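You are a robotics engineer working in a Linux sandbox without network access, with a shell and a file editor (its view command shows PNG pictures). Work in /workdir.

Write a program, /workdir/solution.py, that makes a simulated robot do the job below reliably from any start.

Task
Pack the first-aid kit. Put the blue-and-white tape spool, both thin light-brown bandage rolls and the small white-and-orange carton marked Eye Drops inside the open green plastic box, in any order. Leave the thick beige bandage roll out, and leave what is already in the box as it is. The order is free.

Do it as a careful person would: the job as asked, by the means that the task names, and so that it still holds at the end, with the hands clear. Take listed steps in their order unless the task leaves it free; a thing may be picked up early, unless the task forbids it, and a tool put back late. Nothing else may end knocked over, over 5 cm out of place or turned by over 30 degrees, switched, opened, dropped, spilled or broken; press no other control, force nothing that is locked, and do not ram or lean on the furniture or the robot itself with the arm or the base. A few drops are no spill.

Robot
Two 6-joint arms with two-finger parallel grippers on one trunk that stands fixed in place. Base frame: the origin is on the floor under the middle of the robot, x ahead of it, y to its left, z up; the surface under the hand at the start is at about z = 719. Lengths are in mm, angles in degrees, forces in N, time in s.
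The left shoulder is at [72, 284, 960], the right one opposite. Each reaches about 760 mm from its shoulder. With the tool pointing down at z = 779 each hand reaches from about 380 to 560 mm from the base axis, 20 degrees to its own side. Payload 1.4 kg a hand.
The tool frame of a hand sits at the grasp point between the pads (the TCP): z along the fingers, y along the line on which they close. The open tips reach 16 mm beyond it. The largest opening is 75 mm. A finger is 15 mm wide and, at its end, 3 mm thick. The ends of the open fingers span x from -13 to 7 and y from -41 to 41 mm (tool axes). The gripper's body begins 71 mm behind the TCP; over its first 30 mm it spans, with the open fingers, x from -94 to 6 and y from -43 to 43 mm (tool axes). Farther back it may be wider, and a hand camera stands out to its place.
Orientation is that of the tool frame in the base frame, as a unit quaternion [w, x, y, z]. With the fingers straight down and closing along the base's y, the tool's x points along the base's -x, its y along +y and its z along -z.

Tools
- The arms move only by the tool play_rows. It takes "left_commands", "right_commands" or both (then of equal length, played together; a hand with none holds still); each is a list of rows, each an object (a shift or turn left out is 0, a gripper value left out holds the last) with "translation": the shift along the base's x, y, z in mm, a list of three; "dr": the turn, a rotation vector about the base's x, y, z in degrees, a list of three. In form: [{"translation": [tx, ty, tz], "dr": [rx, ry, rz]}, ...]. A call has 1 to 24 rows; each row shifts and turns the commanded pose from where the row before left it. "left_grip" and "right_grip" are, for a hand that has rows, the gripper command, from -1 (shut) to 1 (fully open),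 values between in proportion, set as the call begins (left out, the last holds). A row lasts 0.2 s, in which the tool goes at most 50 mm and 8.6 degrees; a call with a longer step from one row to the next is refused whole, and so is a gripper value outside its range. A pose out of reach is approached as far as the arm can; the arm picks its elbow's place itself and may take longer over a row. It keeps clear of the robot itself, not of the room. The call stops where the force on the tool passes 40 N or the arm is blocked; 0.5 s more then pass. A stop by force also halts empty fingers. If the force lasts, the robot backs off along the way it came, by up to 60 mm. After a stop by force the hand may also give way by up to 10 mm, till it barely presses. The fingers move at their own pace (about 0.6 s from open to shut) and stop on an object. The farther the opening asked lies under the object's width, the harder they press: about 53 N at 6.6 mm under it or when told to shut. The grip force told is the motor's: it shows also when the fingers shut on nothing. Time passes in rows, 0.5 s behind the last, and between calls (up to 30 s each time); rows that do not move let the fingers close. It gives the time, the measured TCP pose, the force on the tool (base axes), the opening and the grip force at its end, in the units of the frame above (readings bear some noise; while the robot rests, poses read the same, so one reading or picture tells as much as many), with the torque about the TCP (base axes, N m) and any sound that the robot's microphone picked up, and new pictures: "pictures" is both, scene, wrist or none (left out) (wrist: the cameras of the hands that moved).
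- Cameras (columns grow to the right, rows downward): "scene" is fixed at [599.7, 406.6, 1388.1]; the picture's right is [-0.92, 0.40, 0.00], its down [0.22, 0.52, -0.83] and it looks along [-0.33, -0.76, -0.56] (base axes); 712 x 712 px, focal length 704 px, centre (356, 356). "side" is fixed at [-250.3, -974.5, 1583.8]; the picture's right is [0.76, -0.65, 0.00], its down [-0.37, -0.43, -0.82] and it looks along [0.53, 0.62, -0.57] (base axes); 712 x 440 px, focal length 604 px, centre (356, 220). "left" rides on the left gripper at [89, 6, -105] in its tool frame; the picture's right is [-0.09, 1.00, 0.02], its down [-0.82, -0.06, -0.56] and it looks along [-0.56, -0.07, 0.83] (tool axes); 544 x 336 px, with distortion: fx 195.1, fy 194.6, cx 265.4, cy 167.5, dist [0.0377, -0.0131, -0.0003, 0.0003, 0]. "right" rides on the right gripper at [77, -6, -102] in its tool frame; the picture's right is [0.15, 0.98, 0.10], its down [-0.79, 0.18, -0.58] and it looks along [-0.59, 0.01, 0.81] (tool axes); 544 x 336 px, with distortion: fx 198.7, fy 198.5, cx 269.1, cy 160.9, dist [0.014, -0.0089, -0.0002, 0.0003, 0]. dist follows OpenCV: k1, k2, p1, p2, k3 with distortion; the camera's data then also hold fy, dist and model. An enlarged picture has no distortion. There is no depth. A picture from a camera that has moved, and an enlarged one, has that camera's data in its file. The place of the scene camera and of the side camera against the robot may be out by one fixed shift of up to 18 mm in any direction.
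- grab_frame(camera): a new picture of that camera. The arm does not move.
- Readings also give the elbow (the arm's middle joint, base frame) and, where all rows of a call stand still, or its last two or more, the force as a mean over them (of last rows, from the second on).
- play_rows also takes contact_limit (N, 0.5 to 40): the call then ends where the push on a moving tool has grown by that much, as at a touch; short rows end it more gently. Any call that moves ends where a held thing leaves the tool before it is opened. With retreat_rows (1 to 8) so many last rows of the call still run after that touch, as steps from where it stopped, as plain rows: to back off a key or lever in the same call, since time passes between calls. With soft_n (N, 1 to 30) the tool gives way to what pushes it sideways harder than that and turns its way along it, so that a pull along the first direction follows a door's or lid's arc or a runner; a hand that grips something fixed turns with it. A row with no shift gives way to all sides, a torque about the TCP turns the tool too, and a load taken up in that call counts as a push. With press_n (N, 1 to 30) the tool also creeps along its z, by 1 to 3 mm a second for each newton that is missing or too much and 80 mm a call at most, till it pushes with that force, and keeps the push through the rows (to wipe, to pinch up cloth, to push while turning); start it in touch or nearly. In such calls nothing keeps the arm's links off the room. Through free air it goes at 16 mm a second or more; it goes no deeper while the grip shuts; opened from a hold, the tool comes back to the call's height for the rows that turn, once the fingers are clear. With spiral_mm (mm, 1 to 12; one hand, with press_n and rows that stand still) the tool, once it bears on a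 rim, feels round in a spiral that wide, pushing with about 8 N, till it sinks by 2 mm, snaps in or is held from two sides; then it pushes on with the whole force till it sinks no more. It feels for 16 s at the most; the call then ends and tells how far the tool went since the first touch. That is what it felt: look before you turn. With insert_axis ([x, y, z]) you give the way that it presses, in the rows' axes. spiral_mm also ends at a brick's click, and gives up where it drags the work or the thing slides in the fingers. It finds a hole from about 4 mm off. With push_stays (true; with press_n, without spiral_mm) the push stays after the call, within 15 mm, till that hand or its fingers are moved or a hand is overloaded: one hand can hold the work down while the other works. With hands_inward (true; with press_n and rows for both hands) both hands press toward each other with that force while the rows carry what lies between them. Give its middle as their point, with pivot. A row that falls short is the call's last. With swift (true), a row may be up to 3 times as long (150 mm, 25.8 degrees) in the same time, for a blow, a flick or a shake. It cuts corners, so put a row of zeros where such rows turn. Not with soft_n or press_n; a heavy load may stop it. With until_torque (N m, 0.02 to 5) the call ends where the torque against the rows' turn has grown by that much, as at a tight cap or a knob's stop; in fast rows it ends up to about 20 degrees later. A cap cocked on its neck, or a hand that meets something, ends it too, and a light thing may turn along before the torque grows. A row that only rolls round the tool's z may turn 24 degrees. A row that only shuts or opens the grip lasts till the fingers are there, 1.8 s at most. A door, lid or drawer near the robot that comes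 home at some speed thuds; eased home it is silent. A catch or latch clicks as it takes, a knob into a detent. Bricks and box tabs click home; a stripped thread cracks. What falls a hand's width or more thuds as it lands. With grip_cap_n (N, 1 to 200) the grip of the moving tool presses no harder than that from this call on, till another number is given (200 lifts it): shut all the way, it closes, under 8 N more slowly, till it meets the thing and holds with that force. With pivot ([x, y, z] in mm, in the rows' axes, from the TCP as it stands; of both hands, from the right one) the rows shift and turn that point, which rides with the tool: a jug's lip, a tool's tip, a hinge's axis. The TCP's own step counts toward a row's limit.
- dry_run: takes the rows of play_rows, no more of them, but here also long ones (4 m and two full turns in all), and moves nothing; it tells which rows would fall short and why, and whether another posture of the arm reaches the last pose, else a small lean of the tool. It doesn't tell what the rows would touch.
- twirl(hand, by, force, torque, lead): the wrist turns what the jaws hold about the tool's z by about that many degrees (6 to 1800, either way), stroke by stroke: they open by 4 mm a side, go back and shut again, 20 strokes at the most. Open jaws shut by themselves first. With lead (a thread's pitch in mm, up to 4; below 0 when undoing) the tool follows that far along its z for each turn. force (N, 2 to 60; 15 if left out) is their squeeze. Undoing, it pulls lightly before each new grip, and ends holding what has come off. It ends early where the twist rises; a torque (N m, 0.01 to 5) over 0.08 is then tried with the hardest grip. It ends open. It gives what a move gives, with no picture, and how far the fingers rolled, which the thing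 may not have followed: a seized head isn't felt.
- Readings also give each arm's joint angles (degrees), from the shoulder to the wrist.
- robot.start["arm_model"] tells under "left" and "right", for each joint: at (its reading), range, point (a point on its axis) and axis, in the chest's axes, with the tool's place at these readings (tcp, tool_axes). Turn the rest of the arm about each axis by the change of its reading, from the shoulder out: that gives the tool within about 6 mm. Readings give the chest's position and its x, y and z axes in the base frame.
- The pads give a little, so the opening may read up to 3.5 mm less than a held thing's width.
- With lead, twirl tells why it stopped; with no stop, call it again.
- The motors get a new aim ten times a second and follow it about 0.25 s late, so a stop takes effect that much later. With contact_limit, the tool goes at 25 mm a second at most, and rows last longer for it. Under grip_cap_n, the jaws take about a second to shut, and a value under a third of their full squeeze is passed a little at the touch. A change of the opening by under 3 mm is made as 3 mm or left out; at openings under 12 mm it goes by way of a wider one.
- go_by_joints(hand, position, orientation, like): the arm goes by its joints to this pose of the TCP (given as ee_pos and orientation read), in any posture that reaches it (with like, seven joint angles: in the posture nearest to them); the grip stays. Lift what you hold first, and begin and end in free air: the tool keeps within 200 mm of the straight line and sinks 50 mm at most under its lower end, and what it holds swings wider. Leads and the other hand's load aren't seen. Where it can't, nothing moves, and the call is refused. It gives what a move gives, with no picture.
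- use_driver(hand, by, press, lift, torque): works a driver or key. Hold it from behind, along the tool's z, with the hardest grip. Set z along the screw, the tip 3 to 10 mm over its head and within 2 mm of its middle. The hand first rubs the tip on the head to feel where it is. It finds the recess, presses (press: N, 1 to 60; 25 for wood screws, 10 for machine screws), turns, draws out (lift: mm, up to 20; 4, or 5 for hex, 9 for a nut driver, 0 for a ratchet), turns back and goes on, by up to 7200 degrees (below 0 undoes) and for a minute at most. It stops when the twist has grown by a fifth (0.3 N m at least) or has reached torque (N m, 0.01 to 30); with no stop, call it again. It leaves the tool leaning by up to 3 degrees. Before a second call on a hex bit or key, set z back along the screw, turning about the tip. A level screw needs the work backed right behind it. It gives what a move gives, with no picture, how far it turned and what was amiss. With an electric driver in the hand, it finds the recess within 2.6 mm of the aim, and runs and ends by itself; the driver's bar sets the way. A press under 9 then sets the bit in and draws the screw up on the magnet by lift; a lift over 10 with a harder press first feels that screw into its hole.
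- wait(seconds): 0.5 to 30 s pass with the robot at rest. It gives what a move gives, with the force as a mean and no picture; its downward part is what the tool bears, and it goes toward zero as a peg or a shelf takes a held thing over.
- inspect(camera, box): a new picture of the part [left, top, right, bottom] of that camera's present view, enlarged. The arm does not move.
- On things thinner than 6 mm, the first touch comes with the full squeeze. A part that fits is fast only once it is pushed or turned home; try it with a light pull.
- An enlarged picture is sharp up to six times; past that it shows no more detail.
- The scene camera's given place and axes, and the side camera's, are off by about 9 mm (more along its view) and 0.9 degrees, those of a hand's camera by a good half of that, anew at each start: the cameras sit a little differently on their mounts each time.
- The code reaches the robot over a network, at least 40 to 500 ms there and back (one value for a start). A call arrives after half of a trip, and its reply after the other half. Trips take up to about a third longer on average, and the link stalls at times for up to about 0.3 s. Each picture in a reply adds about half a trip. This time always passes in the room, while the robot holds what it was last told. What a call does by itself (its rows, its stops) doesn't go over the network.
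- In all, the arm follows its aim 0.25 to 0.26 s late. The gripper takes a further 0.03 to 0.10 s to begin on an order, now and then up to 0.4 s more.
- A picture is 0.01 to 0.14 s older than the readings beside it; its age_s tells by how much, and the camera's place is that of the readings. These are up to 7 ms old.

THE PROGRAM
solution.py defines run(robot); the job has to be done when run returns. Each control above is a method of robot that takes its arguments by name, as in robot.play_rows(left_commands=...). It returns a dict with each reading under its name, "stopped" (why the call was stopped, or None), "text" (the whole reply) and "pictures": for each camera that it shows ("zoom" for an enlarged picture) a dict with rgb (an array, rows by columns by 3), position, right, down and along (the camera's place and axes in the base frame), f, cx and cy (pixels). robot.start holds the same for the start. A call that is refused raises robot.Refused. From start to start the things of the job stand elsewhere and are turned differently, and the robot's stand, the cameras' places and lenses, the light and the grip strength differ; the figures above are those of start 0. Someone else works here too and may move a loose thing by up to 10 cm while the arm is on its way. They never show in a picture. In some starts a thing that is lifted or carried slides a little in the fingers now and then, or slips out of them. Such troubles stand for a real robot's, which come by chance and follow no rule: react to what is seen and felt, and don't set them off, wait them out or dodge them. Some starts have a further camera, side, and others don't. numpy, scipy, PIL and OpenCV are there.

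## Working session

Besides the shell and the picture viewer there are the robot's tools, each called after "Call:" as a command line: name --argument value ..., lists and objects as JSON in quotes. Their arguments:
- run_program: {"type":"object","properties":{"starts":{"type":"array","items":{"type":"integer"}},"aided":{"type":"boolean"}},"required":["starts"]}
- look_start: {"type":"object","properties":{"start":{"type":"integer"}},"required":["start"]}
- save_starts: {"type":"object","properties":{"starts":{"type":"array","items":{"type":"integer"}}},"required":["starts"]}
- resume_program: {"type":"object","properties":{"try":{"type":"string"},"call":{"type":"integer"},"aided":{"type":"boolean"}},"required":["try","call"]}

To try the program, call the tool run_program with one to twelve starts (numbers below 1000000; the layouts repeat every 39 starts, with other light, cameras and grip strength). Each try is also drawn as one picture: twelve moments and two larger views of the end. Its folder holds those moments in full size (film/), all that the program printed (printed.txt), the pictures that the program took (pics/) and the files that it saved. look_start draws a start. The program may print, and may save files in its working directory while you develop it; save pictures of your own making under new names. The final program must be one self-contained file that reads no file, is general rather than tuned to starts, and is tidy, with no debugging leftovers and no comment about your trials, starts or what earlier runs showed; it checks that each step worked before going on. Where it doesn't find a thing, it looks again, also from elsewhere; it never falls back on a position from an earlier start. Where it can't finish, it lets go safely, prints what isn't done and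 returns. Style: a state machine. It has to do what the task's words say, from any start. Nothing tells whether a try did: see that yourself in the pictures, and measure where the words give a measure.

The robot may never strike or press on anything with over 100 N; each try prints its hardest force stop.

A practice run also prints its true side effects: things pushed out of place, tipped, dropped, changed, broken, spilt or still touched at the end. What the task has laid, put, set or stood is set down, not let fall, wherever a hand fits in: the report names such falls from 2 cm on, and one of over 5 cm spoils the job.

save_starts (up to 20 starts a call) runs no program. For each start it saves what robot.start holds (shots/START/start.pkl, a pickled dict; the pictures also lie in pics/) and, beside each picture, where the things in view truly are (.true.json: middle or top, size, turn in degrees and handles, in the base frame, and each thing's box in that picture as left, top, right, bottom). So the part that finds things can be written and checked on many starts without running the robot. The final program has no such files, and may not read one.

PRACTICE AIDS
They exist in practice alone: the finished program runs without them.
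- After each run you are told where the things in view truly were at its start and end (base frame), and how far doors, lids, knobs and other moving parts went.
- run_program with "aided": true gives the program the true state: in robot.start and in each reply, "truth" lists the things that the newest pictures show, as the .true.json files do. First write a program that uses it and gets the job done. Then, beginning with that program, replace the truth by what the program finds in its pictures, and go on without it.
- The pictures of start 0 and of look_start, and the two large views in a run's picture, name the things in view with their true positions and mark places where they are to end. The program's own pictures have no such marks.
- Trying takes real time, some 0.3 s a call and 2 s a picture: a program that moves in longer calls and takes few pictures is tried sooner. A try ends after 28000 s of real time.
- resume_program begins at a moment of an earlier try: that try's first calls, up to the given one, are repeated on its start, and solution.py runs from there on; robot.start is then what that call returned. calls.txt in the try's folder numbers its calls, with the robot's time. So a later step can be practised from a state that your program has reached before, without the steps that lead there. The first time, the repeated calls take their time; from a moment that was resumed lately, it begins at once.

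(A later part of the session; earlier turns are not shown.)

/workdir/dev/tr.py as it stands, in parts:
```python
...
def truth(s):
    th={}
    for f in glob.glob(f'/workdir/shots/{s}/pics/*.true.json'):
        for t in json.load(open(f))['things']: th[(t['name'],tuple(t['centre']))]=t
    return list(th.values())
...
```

```bash
cd /workdir; cat src/d_arm.py
```

```text
# ---------------------------------------------------------------- the arms

FULL_OPENING = 75.0
PAD = np.array([-2.0, 0, 7])                # the middle between the gripping pads, in tool axes
WRIST = np.array([-44.0, 0, -166.4])
UPPER_ARM, FOREARM, WRIST_LINK, SHOULDER_OFFSET = 264.0, 252.3, 74.0, 20.0
LONGEST_STRETCH = UPPER_ARM + FOREARM - 1.5
FINGER_FRONT = 7.0
FINGER = np.array([[16, -6, 3], [-12, -30, 7], [-36, -56, 16], [-53, -97, 24], [-85, -97, 24.0]])  # z, back, thickness


def finger_outline(opening):
    """Points along the fingers' edges as the hand camera sees them, and the edges' directions, in tool axes."""
    corners = np.array([[7, 20.9, -48], [7, 6.5, -14], [7, 1, 15], [7, 0.2, 16], [-6, 0.8, 16], [-7, 0, 15],
                        [-28.4, 0.5, -12], [-47.5, 1.5, -36]]) + [0, opening / 2, 0]
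    edges = np.array([(start + (end - start) * (k + 0.5) / count, end - start)
                      for start, end, count in zip(corners, corners[1:], (10, 10, 0, 2, 0, 10, 6))
                      for k in range(count)])
    return np.r_[edges[:, 0], edges[:, 0] * [1, -1, 1]], np.r_[-edges[:, 1], edges[:, 1] * [1, -1, 1]]


def hand_pieces(opening, margin=1.5):
    """Convex pieces, in tool axes, that cover what the hand camera sees of the hand."""
    pieces = [combinations([-100, 10], [-48, 48], [-50, -90])]
    for side in (1, -1):
        for sections in zip(FINGER, FINGER[1:]):
            pieces.append(np.concatenate([
                combinations([back - margin, FINGER_FRONT + margin],
                             side * (opening / 2 + np.array([-margin, thickness + margin])), [z + margin])
                for z, back, thickness in sections]))
    return pieces


class Arm:
    """One arm with its gripper and camera. Poses are the tool's true ones, as far as the cameras have shown them."""

    def __init__(self, robot, side):
        self.robot, self.side = robot, side
        self.outward = 1 if side == "left" else -1
        self.base = np.array([60.0, 300 * self.outward, 960])
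        self.lean = np.zeros(3)             # how the tool is turned against its reading, in the arm's plane's axes
        self.take(robot.start)
        self.aim = self.home = self.read
        view = View(robot.start["pictures"][side])
        self.mount = self.read.inverse() @ view.camera
        self.eye = self.calibrate(view)
        self.sight = self.mounted(view, ORIGIN)

    # ---- sensing

    def take(self, reply):
        self.read = Pose(np.array(reply[self.side + "_ee_pos"], float),
                         Rotation.from_quat(np.roll(reply[self.side + "_orientation"], -1)).as_matrix())
        self.opening = reply[self.side + "_opening"]

    def leaned(self, pose, sign):
        return Pose(pose.p, from_rotvec(turn("Z", heading(pose.p - self.base)) @ (sign * self.lean)) @ pose.R)

    @property
    def pose(self):
        return self.leaned(self.read, 1)

    def calibrate(self, view):
        """The camera's true pose in tool axes, measured on the fingers that it sees."""
        points, tangents = finger_outline(self.opening)
        view.camera = self.mount
        normals = view.across(points, tangents)
        tool, support = fit(view, -4 * view.light, lambda at: (at.carry(points), normals), ORIGIN,
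                            [8, 8, 8, 0.01, 0.01, 0.01], (14, 8, 4, 2, 2))
        return tool.inverse() @ self.mount if support > 0.5 else self.mount

    def mounted(self, view, tool):
        view.camera = tool @ self.eye
        for piece in hand_pieces(self.opening):
            view.hide(tool.carry(piece))
        return view

    def look(self):
        view = View(self.robot.grab_frame(camera=self.side)["pictures"][self.side])
        self.read = view.camera @ self.mount.inverse()
        self.read.R = Rotation.from_matrix(self.read.R).as_matrix()
        return self.mounted(view, self.pose)

    # ---- shape and reach

    def spheres(self, opening):
        """Middles (tool axes) and radii of spheres that stand for the fingers, the hand and its camera."""
        rows = []
        for z in np.linspace(FINGER[0, 0], FINGER[-1, 0], 12):
            back, thickness = (np.interp(-z, -FINGER[:, 0], FINGER[:, k]) for k in (1, 2))
            wide = max(opening / 2 + thickness, 43 if z < -60 else 0)
            rows += [(x, y, z, 0) for x in np.linspace(back, FINGER_FRONT, 2 + int(-back / 35)) for y in (-wide, wide)]
        camera = self.eye.carry(np.array([0, 0, -14.0]))
        rows += [(FINGER_FRONT, y, z, 0) for y in (-22, 0, 22) for z in (-62, -85)]
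        rows += [(*point, 7) for point in np.linspace([-16, 0, camera[2]], camera, 9)[:-1]]
        rows += [(WRIST[0], 0, z, 29) for z in (-100, -140, -180)] + [(*camera, 18)]
        return np.array(rows)[:, :3], np.array(rows)[:, 3]

    def posture(self, pose):
        """The arm's swing and the tool's pitch, yaw and roll; the shoulder-to-wrist stretch; the wrist's bend."""
        pose = self.leaned(pose, -1)
        wrist = pose.p + pose.R @ WRIST - self.base
        swing = heading(wrist)
        axes = turn("Z", -swing) @ pose.R
        pitch = np.arctan2(axes[..., 0, 2], axes[..., 2, 2]) % (2 * np.pi)
        yaw = -np.arcsin(np.clip(axes[..., 1, 2], -1, 1))
        roll = np.arctan2(axes[..., 1, 0], axes[..., 1, 1])
        out = length(wrist[..., :2]) - SHOULDER_OFFSET - WRIST_LINK * np.sin(pitch)
        rise = wrist[..., 2] - WRIST_LINK * np.cos(pitch)
        stretch = np.hypot(out, rise)
        inner = np.arccos(np.clip((stretch ** 2 + FOREARM ** 2 - UPPER_ARM ** 2) / (2 * stretch * FOREARM), -1, 1))
        bend = np.degrees(pitch - np.arctan2(out, rise) - inner) - 13.8
        return np.stack([swing, *np.degrees([pitch, yaw, roll])], -1), stretch, bend

    def strain(self, pose):
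        """A cost that grows toward the limits of the arm's reach and joints, and is infinite beyond them."""
        angles, stretch, bend = self.posture(pose)
        roll = np.abs(angles[..., 3])
        possible = (stretch < LONGEST_STRETCH) & (stretch > 130) & (np.abs(bend) < 85) & (roll < 112)
        return np.where(possible, 12 * ramp(stretch, 490, LONGEST_STRETCH) ** 3 + 4 * ramp(roll, 60, 112) ** 2, np.inf)

    def within_reach(self, pose, stretch=LONGEST_STRETCH):
        """The pose, drawn toward the shoulder as far as is needed to reach it."""
        for _ in range(3):
            angles, needed, _ = self.posture(pose)
            pose = pose.shifted(-np.maximum(needed - stretch, 0)[..., None] * turn("Z", angles[..., 0])[..., 0])
        return pose

    # ---- moving

    def play(self, rows, **options):
        """Play rows; tell whether they ran to their end."""
        for first in range(0, len(rows), 24):
            reply = self.robot.play_rows(**{self.side + "_commands": rows[first:first + 24]}, **options)
            self.take(reply)
            if reply["stopped"]:
                self.aim = self.read
                return False
        return True

    def move(self, goal, step=25.0, **options):
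        """Lead the arm's aim along a straight line, turning the tool the way that its joints allow."""
        start, goal = self.leaned(self.aim, 1), self.within_reach(goal)
        first, last = self.posture(start)[0], self.posture(goal)[0]
        count = int(max(length(goal.p - start.p) / step, np.abs(last - first).sum() / 7.5)) + 1
        rows = []
        for place, angles in zip(np.linspace(start.p, goal.p, count + 1)[1:], np.linspace(first, last, count + 1)[1:]):
            aim = Pose(place, turn("ZYXZ", *angles))
            aim.p = self.within_reach(self.leaned(aim, 1)).p
            rows.append({"translation": (aim.p - self.aim.p).tolist(), "dr": to_rotvec(aim.R @ self.aim.R.T).tolist()})
            self.aim = aim
        done = self.play(rows, **options)
        if length(self.aim.p - self.read.p) > 45 or length(to_rotvec(self.aim.R @ self.read.R.T)) > 8:
            self.aim, done = self.read, False
        return done

    def nudge(self, shift, **options):
        return self.move(self.leaned(self.aim, 1).shifted(shift), step=10, **options)

    def settle(self, goal, tolerance=1.5, **options):
        """Bring the tool itself to the goal, which friction makes it stop short of; tell how far off it stays."""
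        goal = self.within_reach(goal, LONGEST_STRETCH - 1)
        for _ in range(5):
            lag = np.clip(self.aim.p - self.read.p, -22, 22)
            if not self.move(goal.shifted(lag), step=12, **options) or length(goal.p - self.read.p) < tolerance:
                break
        return length(goal.p - self.read.p)

    def lower(self, height, step):
        """Go down to this height in steps; tell whether the tool stopped following on the way, borne by something."""
        owed = 0.0
        while self.read.p[2] > height + 1:
            before = self.read.p[2]
            asked = np.clip(before - height, 2, step)
            if not self.nudge(-asked * UP):
                return True
            owed = max(0.8 * owed + asked - (before - self.read.p[2]), 0)
            if owed > 4:
                return True
        return False

    def rise(self, height):
        """Go straight up to this height, if the tool is under it."""
        return self.read.p[2] > height - 15 or self.move(self.pose.shifted((height + 8 - self.read.p[2]) * UP), step=15)

    def open(self, opening):
        self.play([{}], **{self.side + "_grip": float(np.clip(2 * opening / FULL_OPENING - 1, -1, 1))})

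    def close(self, squeeze):
        self.play([{}] * 6, grip_cap_n=squeeze, **{self.side + "_grip": -1.0})
```

```bash
cd /workdir; cat src/e_plan.py
```

```text
# ---------------------------------------------------------------- the inside of the box

CELL = 3.0


def beyond_wall(points):
    """How far points (box axes) lie outside the box's tapering wall; below zero inside it."""
    return (block_distance(points[..., :2], BOX_HALF - BOX_CORNER) - BOX_CORNER
            + np.interp(points[..., 2], [0, BOX_HEIGHT], [11, 5]))


class Contents:
    """The height of what lies in the box, from pictures taken at several places over it."""

    def __init__(self, sightings):
        self.cells = patch(*BOX_HALF, CELL)
        levels = np.arange(CELL, BOX_HEIGHT + CELL, CELL)
        cost = np.dstack([self.mismatch(sightings, level) + 0.0006 * level for level in levels])
        jump = np.minimum(0.012 * np.abs(levels[:, None] - levels), 0.35)
        total = np.zeros_like(cost)
        for quarter in range(4):
            carried = 0.0
            for row, summed in zip(np.rot90(cost, quarter), np.rot90(total, quarter)):
                summed += row + carried
                carried = ((row + carried)[:, None] + jump).min(-1)
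                carried -= carried.min(-1, keepdims=True)
        heights = ndimage.grey_opening(ndimage.median_filter(levels[total.argmin(-1)], 3), 3)
        self.heights = np.where(beyond_wall(self.cells) < 0, heights, 0)
        above = np.arange(0, 2 * BOX_HEIGHT, CELL) - self.heights[..., None]
        self.distances = np.where(above > 0, np.minimum(above, ndimage.distance_transform_edt(above > 0, CELL)),
                                  CELL - ndimage.distance_transform_edt(above <= 0, CELL))

    def mismatch(self, sightings, level):
        """How much the pictures differ at each cell, were its top at this height."""
        rows, columns = self.cells.shape[:2]
        plane = lattice(*(span(1.5 * count - 0.5, 1) * CELL / 3 for count in (rows, columns)), [level])[:, :, 0]
        flats = [(view.sample(view.colour, box.carry(plane)), view.shows(box.carry(plane))) for view, box in sightings]
        cost = 0.0
        for (one, one_shows), (other, other_shows) in zip(flats, flats[1:] + flats[:1]):
            difference = one - other
            difference -= np.median(difference[::4, ::4], (0, 1))
            cost += np.where(one_shows & other_shows, np.minimum(np.abs(difference).sum(-1), 0.4), 0.2) / len(flats)
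        return cost.reshape(rows, 3, columns, 3).mean((1, 3))

    def index(self, points):
        return np.moveaxis((points - self.cells[0, 0]) / CELL, -1, 0)

    def height(self, points):
        return ndimage.map_coordinates(self.heights, self.index(points)[:2], order=1, mode="nearest")

    def distance(self, points):
        return ndimage.map_coordinates(self.distances, self.index(points), order=1, mode="nearest")

    def resting_places(self, stance):
        """Level poses (box axes) in which a thing fits in, and a cost for each: low, flat, roomy spots are best."""
        half = stance.size / 2
        foot = patch(*half[:2] + 4, CELL).reshape(-1, 3)
        if stance.axis == "z":
            foot = foot[length(foot) < half[0] + 4]
        across = np.maximum(np.abs(foot[:, 1]) - 4, 0)
        belly = half[2] - np.sqrt(np.maximum(half[2] ** 2 - across ** 2, 0)) if stance.axis == "x" else 0
        share = foot[:, :2] / half[:2]
        corners = [((share * signs > [0.3, 0.45]) & (share * signs < 1)).all(1) for signs in CUBE[::2, :2]]
        x, y, yaw = combinations(span(BOX_HALF[0], 4), span(BOX_HALF[1], 5), np.arange(0, 180, 10)).T
        places = Pose(np.c_[x, y, np.full(len(x), half[2])], turn("Z", yaw))
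        room = -beyond_wall(places.carry(stance.body() * [1, 1, 0])).max(1)
        places, room = places[room > 3], room[room > 3]
        under = self.height(places.carry(foot))
        rest = (under - belly).max(1)
        wobble = np.maximum(rest - np.min([under[:, corner].max(1) for corner in corners], 0) - 2, 0)
        places.p[:, 2] += rest
        proud = np.maximum(rest + stance.size[2] + 5 - BOX_HEIGHT, 0)
        return places, 1.5 * wobble + 0.3 * rest + 3 * proud + np.maximum(8 - room, 0) - 0.03 * np.abs(places.p[:, 1])


# ---------------------------------------------------------------- choosing poses for the hand

PITCHES = np.arange(-15, 61, 5.0)
CARRY_HEIGHT = BOX_HEIGHT + 52
TRUNK = Pose(np.array([65.0, 0, 430]), np.eye(3)), np.array([118.0, 450, 432])
CLUTTER_HEIGHT = 48.0


def cheapest(costs, surcharge):
    """The index with the least cost plus surcharge(indices), and that sum; the surcharge is reckoned lazily."""
    order = np.argsort(costs)
    best, least = None, np.inf
    for first in range(0, len(order), 1000):
        batch = order[first:first + 1000]
        if costs[batch[0]] >= least:
            break
        total = costs[batch] + surcharge(batch)
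        if total.min() < least:
            best, least = batch[total.argmin()], total.min()
    return best, least


def crowding(clearances, wanted, least):
    """A cost for the smallest of each row of clearances: zero from the wanted one up, infinite under the least."""
    clearance = clearances.min(-1)
    return np.where(clearance < least, np.inf, 40 * ramp(clearance, wanted, least) ** 2)


def room_cost(box, points, radii):
    """Keeps the hand off the robot's trunk, and out of the unseen space behind the box."""
    behind = BOX_HALF[1] + 60 - box.local(points)[..., 1]
    return crowding(np.minimum(block_distance(TRUNK[0].local(points), TRUNK[1]), behind) - radii, 30, 5)


def grip_pose(pitch, lean=0.0, height=3.0):
    """The tool in a thing's axes: fingers pitched toward its x, leaning round its x, pads this high over its middle."""
    axes = turn("XY", lean, 180 - pitch)
    return Pose(np.multiply.outer(height, UP) - axes @ PAD, axes)


def approach_opening(stance):
    return min(stance.size[1] + (16 if stance.axis == "z" else 24), FULL_OPENING)


def plan_grasp(arm, box, thing, neighbours, pitch_costs, like=None):
    """The best tool pose for gripping the thing across its y, the fingers' pitch in it, and its cost."""
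    stance = thing.stance
    yaws = np.arange(0, 360, 4 if stance.axis == "z" else 180)
    yaw, pitch, lean, height = combinations(yaws, PITCHES, span(30, 5), [3, 6, 9] if stance.axis != "x" else [3]).T
    tools = thing.pose.level() @ Pose(np.zeros(3), turn("Z", yaw)) @ grip_pose(pitch, lean, height)
    above = arm.within_reach(tools.shifted(CARRY_HEIGHT * UP), 490)
    costs = (arm.strain(tools) + arm.strain(above) + np.interp(pitch, PITCHES, pitch_costs) + 1.5 * height
             + lean ** 2 * (0.02 if stance.axis == "x" else 0.06))
    if like is not None:
        costs += 0.15 * np.minimum(length(to_rotvec(tools.R @ like.R.T)), 40)
    middles, radii = arm.spheres(approach_opening(stance))
    table = thing.pose.p[2] - stance.size[2] / 2

    def surcharge(batch):
        points = tools[batch].carry(middles)
        local = box.local(points)
        off_box = block_distance(np.maximum(np.stack([beyond_wall(local) + 50, local[..., 2]], -1), 0), [55, BOX_HEIGHT])
        cost = (room_cost(box, points, radii) + crowding(off_box - radii, 22, 0)
                + crowding(points[..., 2] - table - 2 * radii, 4, -2))
        for other in neighbours:
            cost += np.minimum(crowding(block_distance(other.pose.local(points), other.stance.size / 2) - radii, 6, -3), 60)
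        return cost

    best, cost = cheapest(costs, surcharge)
    return (None, None, cost) if best is None else (tools[best], pitch[best], cost)


def plan_set_down(arm, box, contents, stance, places, grip, tips):
    """The best tool pose (box axes) for setting down a thing held with this grip and tipped by one of the tips."""
    places, place_costs = places
    rolls = stance.axis == "x"
    yaw, lean, tip = combinations([0, 180], span(20, 10) if rolls else span(6, 6), tips).T
    grips = Pose(np.zeros(3), turn("ZXY", yaw, lean, tip)) @ grip
    grip_costs = 0.05 * tip ** 2 + lean ** 2 * (0.01 if rolls else 0.1)
    place, variant = combinations(np.argsort(place_costs)[:4000], np.arange(len(yaw))).T.astype(int)
    middles, radii = arm.spheres(stance.size[1] + 8)

    def surcharge(batch):
        tools = places[place[batch]] @ grips[variant[batch]]
        cost = arm.strain(box @ tools)
        able = np.isfinite(cost)
        local = tools[able].carry(middles)
        outside = beyond_wall(local)
        off_wall = block_distance(np.stack([outside - 5, local[..., 2]], -1), [5, BOX_HEIGHT])
        off_contents = np.where(outside > 0, local[..., 2] - CLUTTER_HEIGHT, contents.distance(local))
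        cost[able] += (room_cost(box, local @ box.R.T + box.p, radii) + crowding(off_wall - radii, 13, 1)
                       + crowding(off_contents - radii, 4, -4))
        return cost

    best, cost = cheapest(place_costs[place] + grip_costs[variant], surcharge)
    return None if best is None else places[place[best]] @ grips[variant[best]], cost


def plan_view(arm, box, points, height, shifts):
    """The tool pose that shows the points from as nearly overhead as can be, also when moved by any of the shifts."""
    middle = points.mean(0)
    back, yaw, lean, pitch = combinations(np.arange(0, 200, 20), span(110, 10), span(40, 10), np.arange(-25, 26, 5)).T
    swing = heading(middle - arm.base)
    axes = turn("ZXY", swing + yaw, lean, 180 - pitch)
    eyes = np.r_[middle[:2], box.p[2] + height] - np.outer(back, turn("Z", swing)[:, 0])
    tools = Pose(eyes - axes @ arm.eye.p, axes)
    costs = 0.4 * back + 0.05 * np.abs(lean) + np.max([arm.strain(tools.shifted(shift)) for shift in shifts], 0)
    costs += 0.01 * np.abs(arm.posture(tools)[0][:, 3] - arm.posture(arm.pose)[0][3])
    middles, radii = arm.spheres(FULL_OPENING)

    def surcharge(batch):
        cost = 0.0
        for shift in shifts:
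            moved = tools[batch].shifted(shift)
            hand = moved.carry(middles)
            cost += (100 * (1 - arm.sight.shows(moved.inverse().carry(points)).mean(1)) + room_cost(box, hand, radii)
                     + crowding(hand[..., 2] - radii - box.p[2] - BOX_HEIGHT, 40, 25))
        return cost / len(shifts)

    best, _ = cheapest(costs, surcharge)
    return None if best is None else tools[best]


def plan_parking(arm, box):
    """A folded pose in front of the arm's own shoulder, swung inward if the space behind the box calls for it."""
    swing = arm.outward * np.arange(0, -61, -10)
    tools = Pose(arm.base + turn("Z", swing) @ [200, 0, 30], turn("ZY", swing, 180))
    middles, radii = arm.spheres(FULL_OPENING)
    excess = (box.local(tools.carry(middles))[..., 1] + radii).max(1) - BOX_HALF[1]
    return tools[np.maximum(excess, 0).argmin()]
```

```bash
cd /workdir; cat src/f_job.py src/z_debug.py; cat dev/build.sh dev/lib.py dev/brief.sh dev/show.py
```

```text
# ---------------------------------------------------------------- the job

NOMINAL_TABLE = np.array([450.0, 0, 719])
LIKELY = 0.33       # score from which a fixed camera's find is worth a closer look
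SURE = 0.58         # score from which the hand camera's find is trusted
MOST_ATTEMPTS = 16
MOST_SURVEYS = 8


class State(Enum):
    SURVEY = auto()
    SCAN_BOX = auto()
    CHOOSE = auto()
    SWEEP = auto()
    APPROACH = auto()
    GRASP = auto()
    CARRY = auto()
    SET_DOWN = auto()
    FINISH = auto()


class Packing:
    """The state machine. Each state is the method of the same name, which returns the next state."""

    def __init__(self, robot):
        self.robot = robot
        self.arm, self.idle = Arm(robot, "right"), Arm(robot, "left")
        self.box = None             # level pose of the box
        self.contents = None
        self.leads = []             # things seen outside the box, still to be looked at closely
        self.packed = []
        self.surveys = self.attempts = 0
        self.thing = self.neighbours = self.places = self.pitch_costs = self.grasp_pose = self.pitch = self.grip = None

    def run(self):
        state = State.SURVEY
        while state:
            state = getattr(self, state.name.lower())()

    @property
    def carry_height(self):
        return self.box.p[2] + CARRY_HEIGHT

    def missing(self):
        return [kind for kind in KINDS for _ in range(kind.count - self.packed.count(kind))]

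    def travel(self, goal):
        return self.arm.rise(self.carry_height) and self.arm.move(goal)

    def survey(self):
        self.surveys += 1
        finds = []
        for camera in ("scene", "side"):
            if camera in self.robot.start["pictures"]:
                view = View(self.robot.start["pictures"][camera])
                box, support = find_box(view, NOMINAL_TABLE, 700, [30, 30, 1, 1, 1, 10])
                if support > 0.4:
                    finds.append((support, box.level(), view))
        self.box = max(finds, key=lambda find: find[0])[1]
        self.leads = []
        for _, box, view in finds:
            view.hide(box.carry(LIP))
            view.balance(bare_table(box))
            for kind in KINDS:
                for thing in find_things(view, kind, box.carry(np.array([0, -170.0, 0])), 420, 1):
                    thing.pose = thing.pose.shifted(self.box.p - box.p)
                    if thing.score > LIKELY and beyond_wall(self.box.local(thing.pose.p)) > 5:
                        same = [o for o in self.leads if o.kind is kind and length(o.pose.p - thing.pose.p) < 30]
                        if same:
                            same[0].score += thing.score
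                        else:
                            self.leads.append(thing)
        self.idle.move(plan_parking(self.idle, self.box))
        return State.SCAN_BOX

    def scan_box(self):
        arm = self.arm
        arm.rise(self.carry_height)
        shifts = np.array([[0, -35, 0], [-55, 0, 0], [0, 35, 0]]) @ turn("Z", heading(self.box.p - arm.base)).T
        middle = plan_view(arm, self.box, self.box.carry(np.r_[LIP[::2], patch(56, 100, 28).reshape(-1, 3) + 25 * UP]), 265, shifts)
        arm.open(FULL_OPENING)
        sightings = []
        for shift in shifts:
            self.travel(middle.shifted(shift))
            view = arm.look()
            box, support = find_box(view, self.box.p, 200, [30, 30, 10, 4, 4, 10])
            self.note("scan", support, box.p, to_rotvec(box.R @ self.box.R.T))  #DBG
            sightings.append((view, box))
        axes = Rotation.from_matrix([box.R for _, box in sightings]).mean().as_matrix()
        sightings = [(view, fit_box(view, Pose(box.p, axes), [20, 20, 20, 0.1, 0.1, 0.3], (8, 4, 4))[0])
                     for view, box in sightings]
        self.contents = Contents(sightings)
        seen = arm.pose.inverse() @ sightings[-1][1]
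        arm.lean += turn("Z", -heading(arm.pose.p - arm.base)) @ np.degrees(np.cross(axes[:, 2], UP))
        box = (arm.pose @ seen).level()
        if self.thing is None:
            for lead in self.leads:
                lead.pose = lead.pose.shifted(box.p - self.box.p)
        self.box = box
        return State.CHOOSE

    def choose(self):
        missing = self.missing()
        leads = [lead for lead in self.leads if lead.kind in missing]
        self.attempts += 1
        if not leads or self.attempts > 6:
            return State.FINISH
        self.thing = min(leads, key=lambda lead: (KINDS.index(lead.kind), -lead.score))
        self.leads.remove(self.thing)
        self.places = self.contents.resting_places(self.thing.stance)
        costs = np.array([plan_set_down(self.arm, self.box, self.contents, self.thing.stance, self.places,
                                        grip_pose(pitch), [0])[1] for pitch in PITCHES])
        self.pitch_costs = np.minimum((costs + 0.05 * (PITCHES[:, None] - PITCHES) ** 2).min(1), 300)
        self.note("pitch costs", costs)  #DBG
        self.neighbours = []
        return State.APPROACH

    def sight_thing(self, radius, height_slack):
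        view = self.arm.look()
        view.hide(self.box.carry(LIP))
        view.balance(bare_table(self.box))
        old = self.thing
        centre = old.pose.p - old.stance.size[2] / 2 * UP
        finds = [thing for thing in find_things(view, old.kind, centre, radius, height_slack)
                 if beyond_wall(self.box.local(thing.pose.p)) > 5]
        self.note("finds", [(round(t.score, 2), t.pose.p, heading(t.pose.R[:, 0]).round()) for t in finds[:3]])  #DBG
        finds = [thing for thing in finds if thing.score > 0.45]
        if finds:
            self.thing = max(finds, key=lambda thing: thing.score - length(thing.pose.p - old.pose.p) / 400)
        return view if finds else None

    def plan(self, like=None):
        self.grasp_pose, self.pitch, cost = plan_grasp(self.arm, self.box, self.thing, self.neighbours,
                                                       self.pitch_costs, like)
        self.note("grasp", cost, self.pitch, self.grasp_pose and (self.grasp_pose.p, self.arm.posture(self.grasp_pose)))  #DBG
        return self.grasp_pose is not None

    def approach(self):
        arm = self.arm
        if not self.plan():
            return State.CHOOSE
        for _ in range(3):
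            above = Pose(np.r_[self.grasp_pose.p[:2], self.carry_height], self.grasp_pose.R)
            self.travel(above)
            view = self.sight_thing(130, 4)
            if not view:
                return State.CHOOSE
            centre = np.r_[self.thing.pose.p[:2], self.box.p[2]]
            self.neighbours = [other for kind in KINDS for other in find_things(view, kind, centre, 130, 4)
                               if other.score > SURE and length(other.pose.p - self.thing.pose.p) > 24]
            if not self.plan(above):
                return State.CHOOSE
            if length((self.grasp_pose.p - above.p)[:2]) < 25 and length(to_rotvec(self.grasp_pose.R @ above.R.T)) < 20:
                break
        return State.GRASP

    def grasp(self):
        arm, width = self.arm, self.thing.stance.size[1]
        self.travel(Pose(np.r_[self.grasp_pose.p[:2], self.carry_height], self.grasp_pose.R))
        arm.open(approach_opening(self.thing.stance))
        clear = (self.thing.stance.size[2] + 10) * UP
        arm.settle(self.grasp_pose.shifted(clear), 6)
        if not (self.sight_thing(40, 6) and self.plan(self.grasp_pose)):
            return State.CHOOSE
        arm.settle(self.grasp_pose.shifted(0.75 * clear), 3)
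        arm.settle(self.grasp_pose)
        self.sight_thing(30, 6)
        arm.close(self.thing.kind.squeeze)
        if abs(arm.opening + 1.5 - width) > 6:
            arm.open(approach_opening(self.thing.stance))
            return State.CHOOSE
        self.grip = grip_pose(self.pitch)
        return State.CARRY

    def feel_grip(self, view):
        stance = self.thing.stance
        view.balance(bare_table(self.box))
        held, support = fit(view, self.thing.kind.contrast(view), lambda at: view.outline(at.carry(stance.marked)),
                            self.arm.pose @ self.grip.inverse(), [8, 1, 8, 1, 8, 1], (10, 7, 5, 4, 4))
        grip = held.inverse() @ self.arm.pose
        self.note("in hand", support, grip.carry(PAD), to_rotvec(grip.R @ self.grip.R.T))  #DBG

    def carry(self):
        arm = self.arm
        arm.rise(self.carry_height)
        self.feel_grip(arm.look())
        tool, cost = plan_set_down(arm, self.box, self.contents, self.thing.stance, self.places, self.grip, span(15, 5))
        self.target = tool
        tool = self.box @ tool
        self.note("set down", cost, (self.target @ self.grip.inverse()).p, heading((self.target @ self.grip.inverse()).R[:, 0]), arm.posture(tool))  #DBG
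        self.travel(Pose(np.r_[tool.p[:2], self.carry_height], tool.R))
        return State.SET_DOWN

    def set_down(self):
        arm = self.arm
        view = arm.look()
        box, support = fit_box(view, self.box, [10, 10, 4, 1, 1, 3], (14, 8, 4, 4))
        self.note("refit", support, box.p - self.box.p, to_rotvec(box.R @ self.box.R.T))  #DBG
        self.feel_grip(view)
        tool = (box if support > 0.4 else self.box) @ self.target
        arm.settle(Pose(np.r_[tool.p[:2], self.carry_height - 20], tool.R), 3)
        arm.settle(tool.shifted(25 * UP), 2.5)
        arm.lower(tool.p[2] + 10, 16)
        arm.lower(tool.p[2] - 30, 4)
        self.note("touch", arm.read.p - tool.p)  #DBG
        arm.look()  #DBG
        arm.nudge(5 * UP)
        arm.open(self.thing.stance.size[1] + 10)
        self.packed.append(self.thing.kind)
        return State.SCAN_BOX

    def finish(self):
        self.travel(self.arm.home)


def run(robot):
    Packing(robot).run()
import pickle, time, traceback
np.set_printoptions(precision=1, suppress=True, linewidth=250, floatmode='fixed', legacy='1.25')
LOG = []
def say(*a):
    print(*[round(float(x), 2) if isinstance(x, (float, np.floating)) else x for x in a], file=open('log.txt', 'a'))
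Packing.note = lambda self, *a: say('   #', *a)
class Spy:
    def __init__(s, r): s.r = r; s.start = r.start; s.Refused = r.Refused; s.job = None; s.n = 0; s.state = ''
    def __getattr__(s, name):
        def call(**kw):
            r = getattr(s.r, name)(**kw); s.n += 1; j = s.job
            if name == 'play_rows':
                h = 'left' if 'left_commands' in kw else 'right'; a = j.arm if j.arm.side == h else j.idle
                extra = [l for l in r['text'].split('\n') if l and not l.startswith(('left_', 'right_', 't:', 'chest', 'truth', 'left joints', 'right joints', 'stopped in'))]
                say(f"  {s.n} {h[0]} t={r['t']} n={len(kw[h+'_commands'])} p={np.array(r[h+'_ee_pos'])} lag={a.aim.p-r[h+'_ee_pos']} F={np.array(r[h+'_ft_force'])} o={r[h+'_opening']} g={r[h+'_gripper_force']}",
                    *[f'{k}={v:.2f}' for k, v in kw.items() if 'commands' not in k], ('STOP ' + str(r['stopped'])) if r['stopped'] else '', ' | '.join(extra)[:400])
                LOG.append(dict(n=s.n, state=s.state, side=h, q=r[h+'_joint angles'], aim=(a.aim.p, a.aim.R), p=r[h+'_ee_pos'], F=r[h+'_ft_force']))
            for cam, pic in (r.get('pictures') or {}).items():
                say(f'  {s.n} picture {cam}')
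                P = lambda x: None if x is None else (x.p.copy(), x.R.copy())
                LOG.append(dict(n=s.n, state=s.state, cam=cam, pic=pic, truth=r.get('truth'), eye=P(j.arm.eye), mount=P(j.arm.mount), lean=j.arm.lean.copy(), open=j.arm.opening,
                                box=P(j.box), kind=j.thing and j.thing.kind.name, thing=j.thing and P(j.thing.pose), grip=P(j.grip)))
            return r
        return call
def _wrap(name):
    f = getattr(Packing, name, None)
    def g(self):
        self.robot.state = name; t = time.process_time(); say('==', name, self.thing.kind.name if self.thing else '')
        r = f(self)
        if name == 'scan_box' and self.contents: say('   # lean', self.arm.lean, 'box', self.box.p); LOG.append(dict(n=self.robot.n, state='map', H=self.contents.heights))
        if name == 'survey': say('   # leads', [(t.kind.name[:4], round(t.score, 2), t.pose.p) for t in self.leads])
        say('   cpu', time.process_time() - t)
        return r
    setattr(Packing, name, g)
for _s in State: _wrap(_s.name.lower())
def run(robot):
    spy = Spy(robot); spy.job = Packing(spy)
    try: spy.job.run()
    except Exception: say(traceback.format_exc()); print(traceback.format_exc()[-600:])
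    pickle.dump(dict(log=LOG, start={k: v for k, v in robot.start.items()}), open('log.pkl', 'wb'))
#!/bin/bash
cd /workdir
python - "$1" <<'PY'
import glob,sys
dbg=sys.argv[1]=='debug'
s='\n\n\n'.join(open(f).read().strip('\n') for f in sorted(glob.glob('src/[a-z]_*.py' if dbg else 'src/[a-y]_*.py')))+'\n'
if not dbg: s=''.join(l for l in s.splitlines(True) if '#DBG' not in l)
compile(s,'solution.py','exec');open('solution.py','w').write(s);print(s.count('\n'),'lines')
PY
import glob,sys
sys.path.insert(0,'/workdir/dev')
for _f in sorted(glob.glob('/workdir/src/[a-y]_*.py')): exec(compile(open(_f).read(),_f,'exec'))
from tr import *
from mont import mont
import time,pickle
np.set_printoptions(precision=1,suppress=True,linewidth=200,floatmode='fixed',sign=' ')
TN={'bandage roll':'bandage roll','eye-drop carton':'eye drop carton','tape spool':'tape spool'}
def draw(v,things,scale=1,box=None):
    im=cv2.resize(np.clip(v.rgb[...,::-1]*(110/np.median(v.rgb)),0,255).astype(np.uint8),None,fx=scale,fy=scale)
    for t in things:
        P=v.outline(t.pose.carry(t.stance.marked),40)[0];U=((v.project(P)+.5)*scale).astype(int)
        for u in U: cv2.circle(im,tuple(u),0,(0,255,255),-1)
        cv2.putText(im,f'{t.kind.name[0]}{t.score:.2f}',tuple(U.max(0)),0,.4,(0,255,0),1)
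    if box is not None:
        for u in ((v.project(v.outline(box.carry(LIP),120)[0])+.5)*scale).astype(int): cv2.circle(im,tuple(u),0,(255,0,255),-1)
    return im
def load(run):
    D=pickle.load(open(f'/workdir/runs/{run}/log.pkl','rb'));return D['log'],D['start']
def wview(e):
    """View of a logged wrist picture as the program saw it, and the tool pose"""
    v=View(e['pic']);A=Arm.__new__(Arm);A.side=e['cam'];A.base=np.array([60.,-300 if e['cam']=='right' else 300,960]);A.lean=e['lean'];A.eye=Pose(*e['eye']);A.opening=e['open']
    A.read=v.camera@Pose(*e['mount']).inverse();return A.mounted(v,A.pose),A.pose
KN={k.name:k for k in KINDS}
def grey(a): return cv2.cvtColor(np.clip(a*255,0,255).astype(np.uint8),8)
#!/bin/bash
# brief.sh RUN [regex]
grep -E "${2:-== (appr|grasp|set_d)|STOP|touch|refit|set down|finds|# grasp|grip_cap|lean|Error}" /workdir/runs/$1/log.txt | sed -E 's/array\(//g; s/  */ /g; s/([0-9]\.[0-9])[0-9]{3,}/\1/g; s/right_//g; s/[][(),]//g' | cut -c1-${3:-150}
# show.py RUN COLS WIDTH n... (mN = height map after call N; 'maps' = all last scan views + maps; state names allowed)
from lib import *
D=pickle.load(open(f'/workdir/runs/{sys.argv[1]}/log.pkl','rb'))['log'];ims=[];lab=[]
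def bright(rgb): return np.clip(rgb[...,::-1]*max(1,105/np.percentile(rgb,60)),0,255).astype(np.uint8)
def mapim(e):
    p=[x for x in D if 'pic' in x and x['n']<=e['n']][-1];v=View(p['pic']);B=find_box(v,p['box'][0],200,[30,30,10,4,4,10])[0]
    G=B.carry(patch(73,119,.75)+22*UP);o=bright(v.sample(v.rgb,G))
    return np.vstack([o,cv2.resize(cv2.applyColorMap((e['H']*3.4).astype(np.uint8),cv2.COLORMAP_TURBO),o.shape[1::-1],interpolation=0)])
for a in sys.argv[4:]:
    for e in D:
        if 'pic' in e and (a==str(e['n']) or a==e['state']): ims.append(bright(e['pic']['rgb']));lab.append(f"{e['n']} {e['state']}")
        if 'H' in e and a in('maps',f"m{e['n']}"): ims.append(mapim(e));lab.append(f"map {e['n']}")
mont(ims,'/workdir/view/a.png',int(sys.argv[2]),int(sys.argv[3]),lab)
```

```bash
cd /workdir; cat dev/tr.py dev/mont.py dev/e8.py dev/e10.py dev/e11.py; ls runs
```

```text
import json,glob,pickle,numpy as np
def truth(s):
    th={}
    for f in glob.glob(f'/workdir/shots/{s}/pics/*.true.json'):
        for t in json.load(open(f))['things']: th[(t['name'],tuple(t['centre']))]=t
    return list(th.values())
def named(T,n): return [t for t in T if t['name']==n]
def start(s): return pickle.load(open(f'/workdir/shots/{s}/start.pkl','rb'))
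import cv2,numpy as np,sys,os
def mont(files,out,cols,w=None,labels=None):
    ims=[]
    for i,f in enumerate(files):
        im=cv2.imread(f) if isinstance(f,str) else f
        if im is None: continue
        if w: im=cv2.resize(im,(w,int(im.shape[0]*w/im.shape[1])),interpolation=cv2.INTER_AREA if w<im.shape[1] else cv2.INTER_CUBIC)
        im=im.copy()
        cv2.putText(im,labels[i] if labels else (f[-34:] if isinstance(f,str) else str(i)),(3,14),0,0.45,(0,255,255),1)
        ims.append(im)
    H=max(i.shape[0] for i in ims);W=max(i.shape[1] for i in ims)
    rows=(len(ims)+cols-1)//cols
    M=np.zeros((rows*H,cols*W,3),np.uint8)
    for k,im in enumerate(ims):
        M[k//cols*H:k//cols*H+im.shape[0],k%cols*W:k%cols*W+im.shape[1]]=im
    cv2.imwrite(out,M)
if __name__=='__main__':
    mont(sys.argv[4:],sys.argv[1],int(sys.argv[2]),int(sys.argv[3]))
# offline planner check with a synthetic height map
from lib import *
def synth():
    C=Contents.__new__(Contents)
    def mm(self,s,level):
        c=self.cells;H=np.full(c.shape[:2],6.);H[(abs(c[...,0]+34)<25)&(abs(c[...,1]-20)<45)]=36;H[(abs(c[...,0]+34)<13)&(abs(c[...,1]-80)<20)]=30;H[(abs(c[...,0]-10)<40)&(abs(c[...,1]+78)<21)]=30
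        return (abs(H-level)>1)*.4
    C.mismatch=lambda s,l:mm(C,s,l);C.__init__(None);return C
C=synth()
for s in map(int,sys.argv[1:]):
    T=truth(s);b=named(T,'first-aid box')[0];B=Pose(np.r_[b['centre'][:2],b['foot_top_z'][0]],turn('Z',b['yaw']));A=Arm(type('R',(),dict(start=start(s))),'right')
    t0=time.time();sh=np.array([[0,-35,0],[-55,0,0],[0,35,0]])@turn('Z',heading(B.p-A.base)).T;V=plan_view(A,B,B.carry(LIP[::2]),265,sh)
    print(s,'r',int(length((B.p-A.base)[:2])),'view cam',B.local((V@A.eye).p),A.posture(V)[0],f'{time.time()-t0:.1f}s')
    for k in KINDS:
        t0=time.time();S=k.stances[0];pl=C.resting_places(S);R=[plan_set_down(A,B,C,S,pl,grip_pose(p),[0]) for p in PITCHES];cs=np.array([r[1] for r in R]);pc=np.minimum((cs+.05*(PITCHES[:,None]-PITCHES)**2).min(1),300)
        for t in named(T,TN[k.name]):
            yaw=t['yaw'] if 'yaw' in t else heading(max(np.diff(t['corners'],axis=0)[:2],key=length))
            th=Thing(k,S,Pose(np.array(t['centre']),turn('Z',yaw)));g,p,c=plan_grasp(A,B,th,[],pc)
            if g is None: print('   ',k.name,'NO GRASP');continue
            tool,c2=plan_set_down(A,B,C,S,pl,grip_pose(p),span(15,5));o=tool and tool@grip_pose(p).inverse()
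            print('   ',k.name[:4],f'pitch {p:.0f} lean {np.degrees(np.arcsin(g.R[2,1])):.0f} grasp {c-np.interp(p,PITCHES,pc):.0f} place {c2:.0f}',o and (o.p,int(heading(o.R[:,0])),int(np.degrees(np.arcsin(o.R[2,0])))),f'{time.time()-t0:.1f}s')
from lib import *
ims=[];lab=[]
for run,kind,idx in(('007_start4',ROLL,(1,2)),('007_start17',ROLL,(2,)),('007_start13',ROLL,(2,)),('007_start8',CARTON,(0,1)),('007_start17',CARTON,(1,)),('007_start13',SPOOL,(0,)),('007_start4',SPOOL,(1,))):
    E=[e for e in load(run)[0] if 'pic' in e and e['state']=='grasp' and e['kind']==kind.name]
    for i in idx:
        e=E[i];v,tool=wview(e);B=Pose(*e['box']);v.hide(B.carry(LIP));v.balance(bare_table(B))
        F=find_things(v,kind,e['thing'][0]-kind.stances[0].size[2]/2*UP,40,6)
        ims+=[draw(v,F[:1])[:260,80:460],grey(sum(c(v) for c in kind.colours)*.8+.2*(1-v.free))[:260,80:460]];lab+=[f"{run} {e['n']}",'']
mont(ims,'view/a.png',4,380,lab)
from lib import *
import os
def scans(run):
    f=f'/tmp/scans_{run}.pkl'
    L=load(run)[0];E=[e for e in L if 'pic' in e and e['state']=='scan_box'];V=[wview(e)[0] for e in E]
    if not os.path.exists(f):
        out=[]
        for k in range(0,len(E)-2,3):
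            S=[(v,find_box(v,e['box'][0],200,[30,30,10,4,4,10])[0]) for e,v in zip(E[k:k+3],V[k:k+3])]
            ax=Rotation.from_matrix([b.R for _,b in S]).mean().as_matrix()
            out+=[(lambda b:(b.p,b.R))(fit_box(v,Pose(b.p,ax),[20,20,20,.1,.1,.3],(8,4,4))[0]) for v,b in S]
        pickle.dump(out,open(f,'wb'))
    B=[Pose(*b) for b in pickle.load(open(f,'rb'))]
    return [list(zip(V[k:k+3],B[k:k+3])) for k in range(0,len(B),3)]
def bright(rgb): return np.clip(rgb[...,::-1]*max(1,105/np.percentile(rgb,60)),0,255).astype(np.uint8)
if __name__=='__main__':
    ims=[]
    for run in sys.argv[1:]:
        for S in (scans(run)+[None]*5)[:5]:
            if S is None: ims.append(ims[-1]*0);continue
            C=Contents(S);v,B=S[2];o=bright(v.sample(v.rgb,B.carry(patch(73,119,.75)+25*UP)))
            ims.append(np.vstack([o,cv2.resize(cv2.applyColorMap((C.heights*3.4).astype(np.uint8),cv2.COLORMAP_TURBO),o.shape[1::-1],interpolation=0)]))
    mont(ims,'view/a.png',5,280)
002_start0
003_start8
004_start0
004_start11
004_start2
004_start4
004_start5
004_start8
006_start0
007_start13
007_start17
007_start4
007_start8
```

View /workdir/start0/pics/000_scene.png

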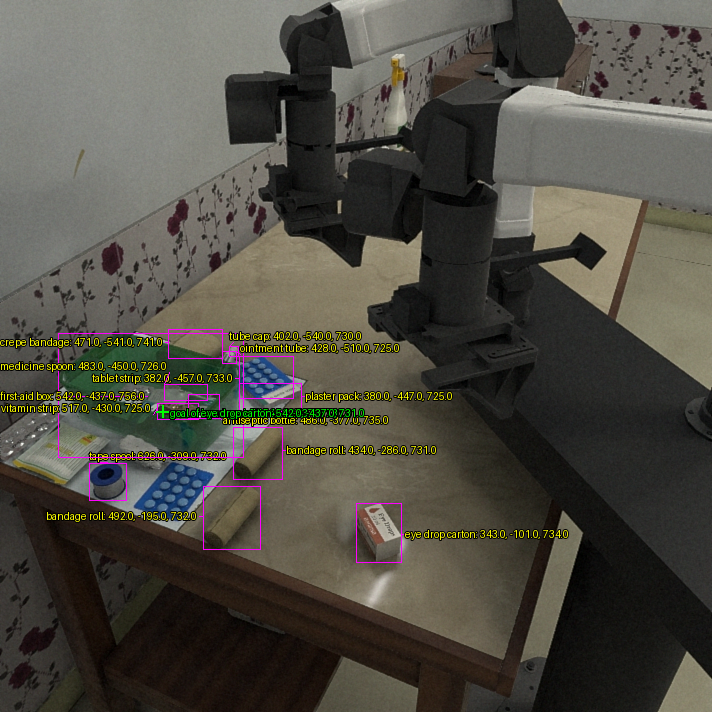

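```bash
cd /workdir; python dev/show.py 007_start17 3 544 scan_box; python - <<'E'
import sys;sys.path.insert(0,'dev')
from lib import *
for t in truth(0): print({k:v for k,v in t.items() if k!='box'})
E
```

```text
{'name': 'tape spool', 'centre': [626.0, -309.0, 732.0], 'size': [39.0, 39.0, 26.0], 'yaw': -93.0, 'tilt': 0, 'foot_top_z': [719.0, 745.0]}
{'name': 'first-aid box', 'centre': [542.0, -437.0, 756.0], 'size': [145.0, 237.0, 74.0], 'yaw': -137.0, 'tilt': 0, 'foot_top_z': [719.0, 793.0]}
{'name': 'bandage roll', 'centre': [492.0, -195.0, 732.0], 'corners': [[474.0, -226.0, 739.0], [533.0, -175.0, 736.0], [516.0, -156.0, 726.0], [457.0, -207.0, 729.0]], 'top_z': 747.0}
{'name': 'bandage roll', 'centre': [434.0, -286.0, 731.0], 'corners': [[412.0, -324.0, 727.0], [472.0, -271.0, 728.0], [455.0, -253.0, 738.0], [396.0, -305.0, 738.0]], 'top_z': 747.0}
{'name': 'eye drop carton', 'centre': [343.0, -101.0, 734.0], 'size': [56.0, 32.0, 30.0], 'yaw': 91.0, 'tilt': 0, 'foot_top_z': [719.0, 749.0]}
{'name': 'tablet strip', 'centre': [382.0, -457.0, 733.0], 'size': [67.0, 89.0, 5.0], 'yaw': -164.0, 'tilt': 0, 'foot_top_z': [730.0, 735.0]}
{'name': 'plaster pack', 'centre': [380.0, -447.0, 725.0], 'size': [66.0, 110.0, 11.0], 'yaw': -165.0, 'tilt': 0, 'foot_top_z': [719.0, 730.0]}
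{'name': 'antiseptic bottle', 'centre': [486.0, -377.0, 735.0], 'size': [42.0, 25.0, 100.0], 'yaw': -47.0, 'tilt': 90, 'foot_top_z': [721.0, 748.0]}
{'name': 'ointment tube', 'centre': [428.0, -510.0, 725.0], 'size': [25.0, 17.0, 83.0], 'yaw': -41.0, 'tilt': 83, 'foot_top_z': [711.0, 739.0]}
{'name': 'tube cap', 'centre': [402.0, -540.0, 730.0], 'size': [13.0, 13.0, 12.0], 'yaw': -41.0, 'tilt': 83, 'foot_top_z': [723.0, 737.0]}
{'name': 'medicine spoon', 'centre': [483.0, -450.0, 726.0], 'size': [17.0, 111.0, 7.0], 'yaw': -135.0, 'tilt': 0, 'foot_top_z': [722.0, 729.0]}
{'name': 'bottle cap', 'centre': [518.0, -347.0, 735.0], 'size': [23.0, 23.0, 21.0], 'yaw': -47.0, 'tilt': 90, 'foot_top_z': [723.0, 746.0]}
{'name': 'vitamin strip', 'centre': [517.0, -430.0, 725.0], 'size': [38.0, 78.0, 6.0], 'yaw': -136.0, 'tilt': 0, 'foot_top_z': [722.0, 728.0]}
{'name': 'short tablet strip', 'centre': [542.0, -352.0, 738.0], 'size': [32.0, 48.0, 4.0], 'yaw': 43.0, 'tilt': 96, 'foot_top_z': [722.0, 754.0]}
{'name': 'crepe bandage', 'centre': [471.0, -541.0, 741.0], 'corners': [[523.0, -548.0, 743.0], [476.0, -493.0, 744.0], [421.0, -538.0, 743.0], [468.0, -594.0, 742.0]], 'top_z': 764.0}
{'name': 'cut tablet strip', 'centre': [530.0, -380.0, 725.0], 'size': [46.0, 26.0, 5.0], 'yaw': -137.0, 'tilt': 0, 'foot_top_z': [722.0, 727.0]}
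```

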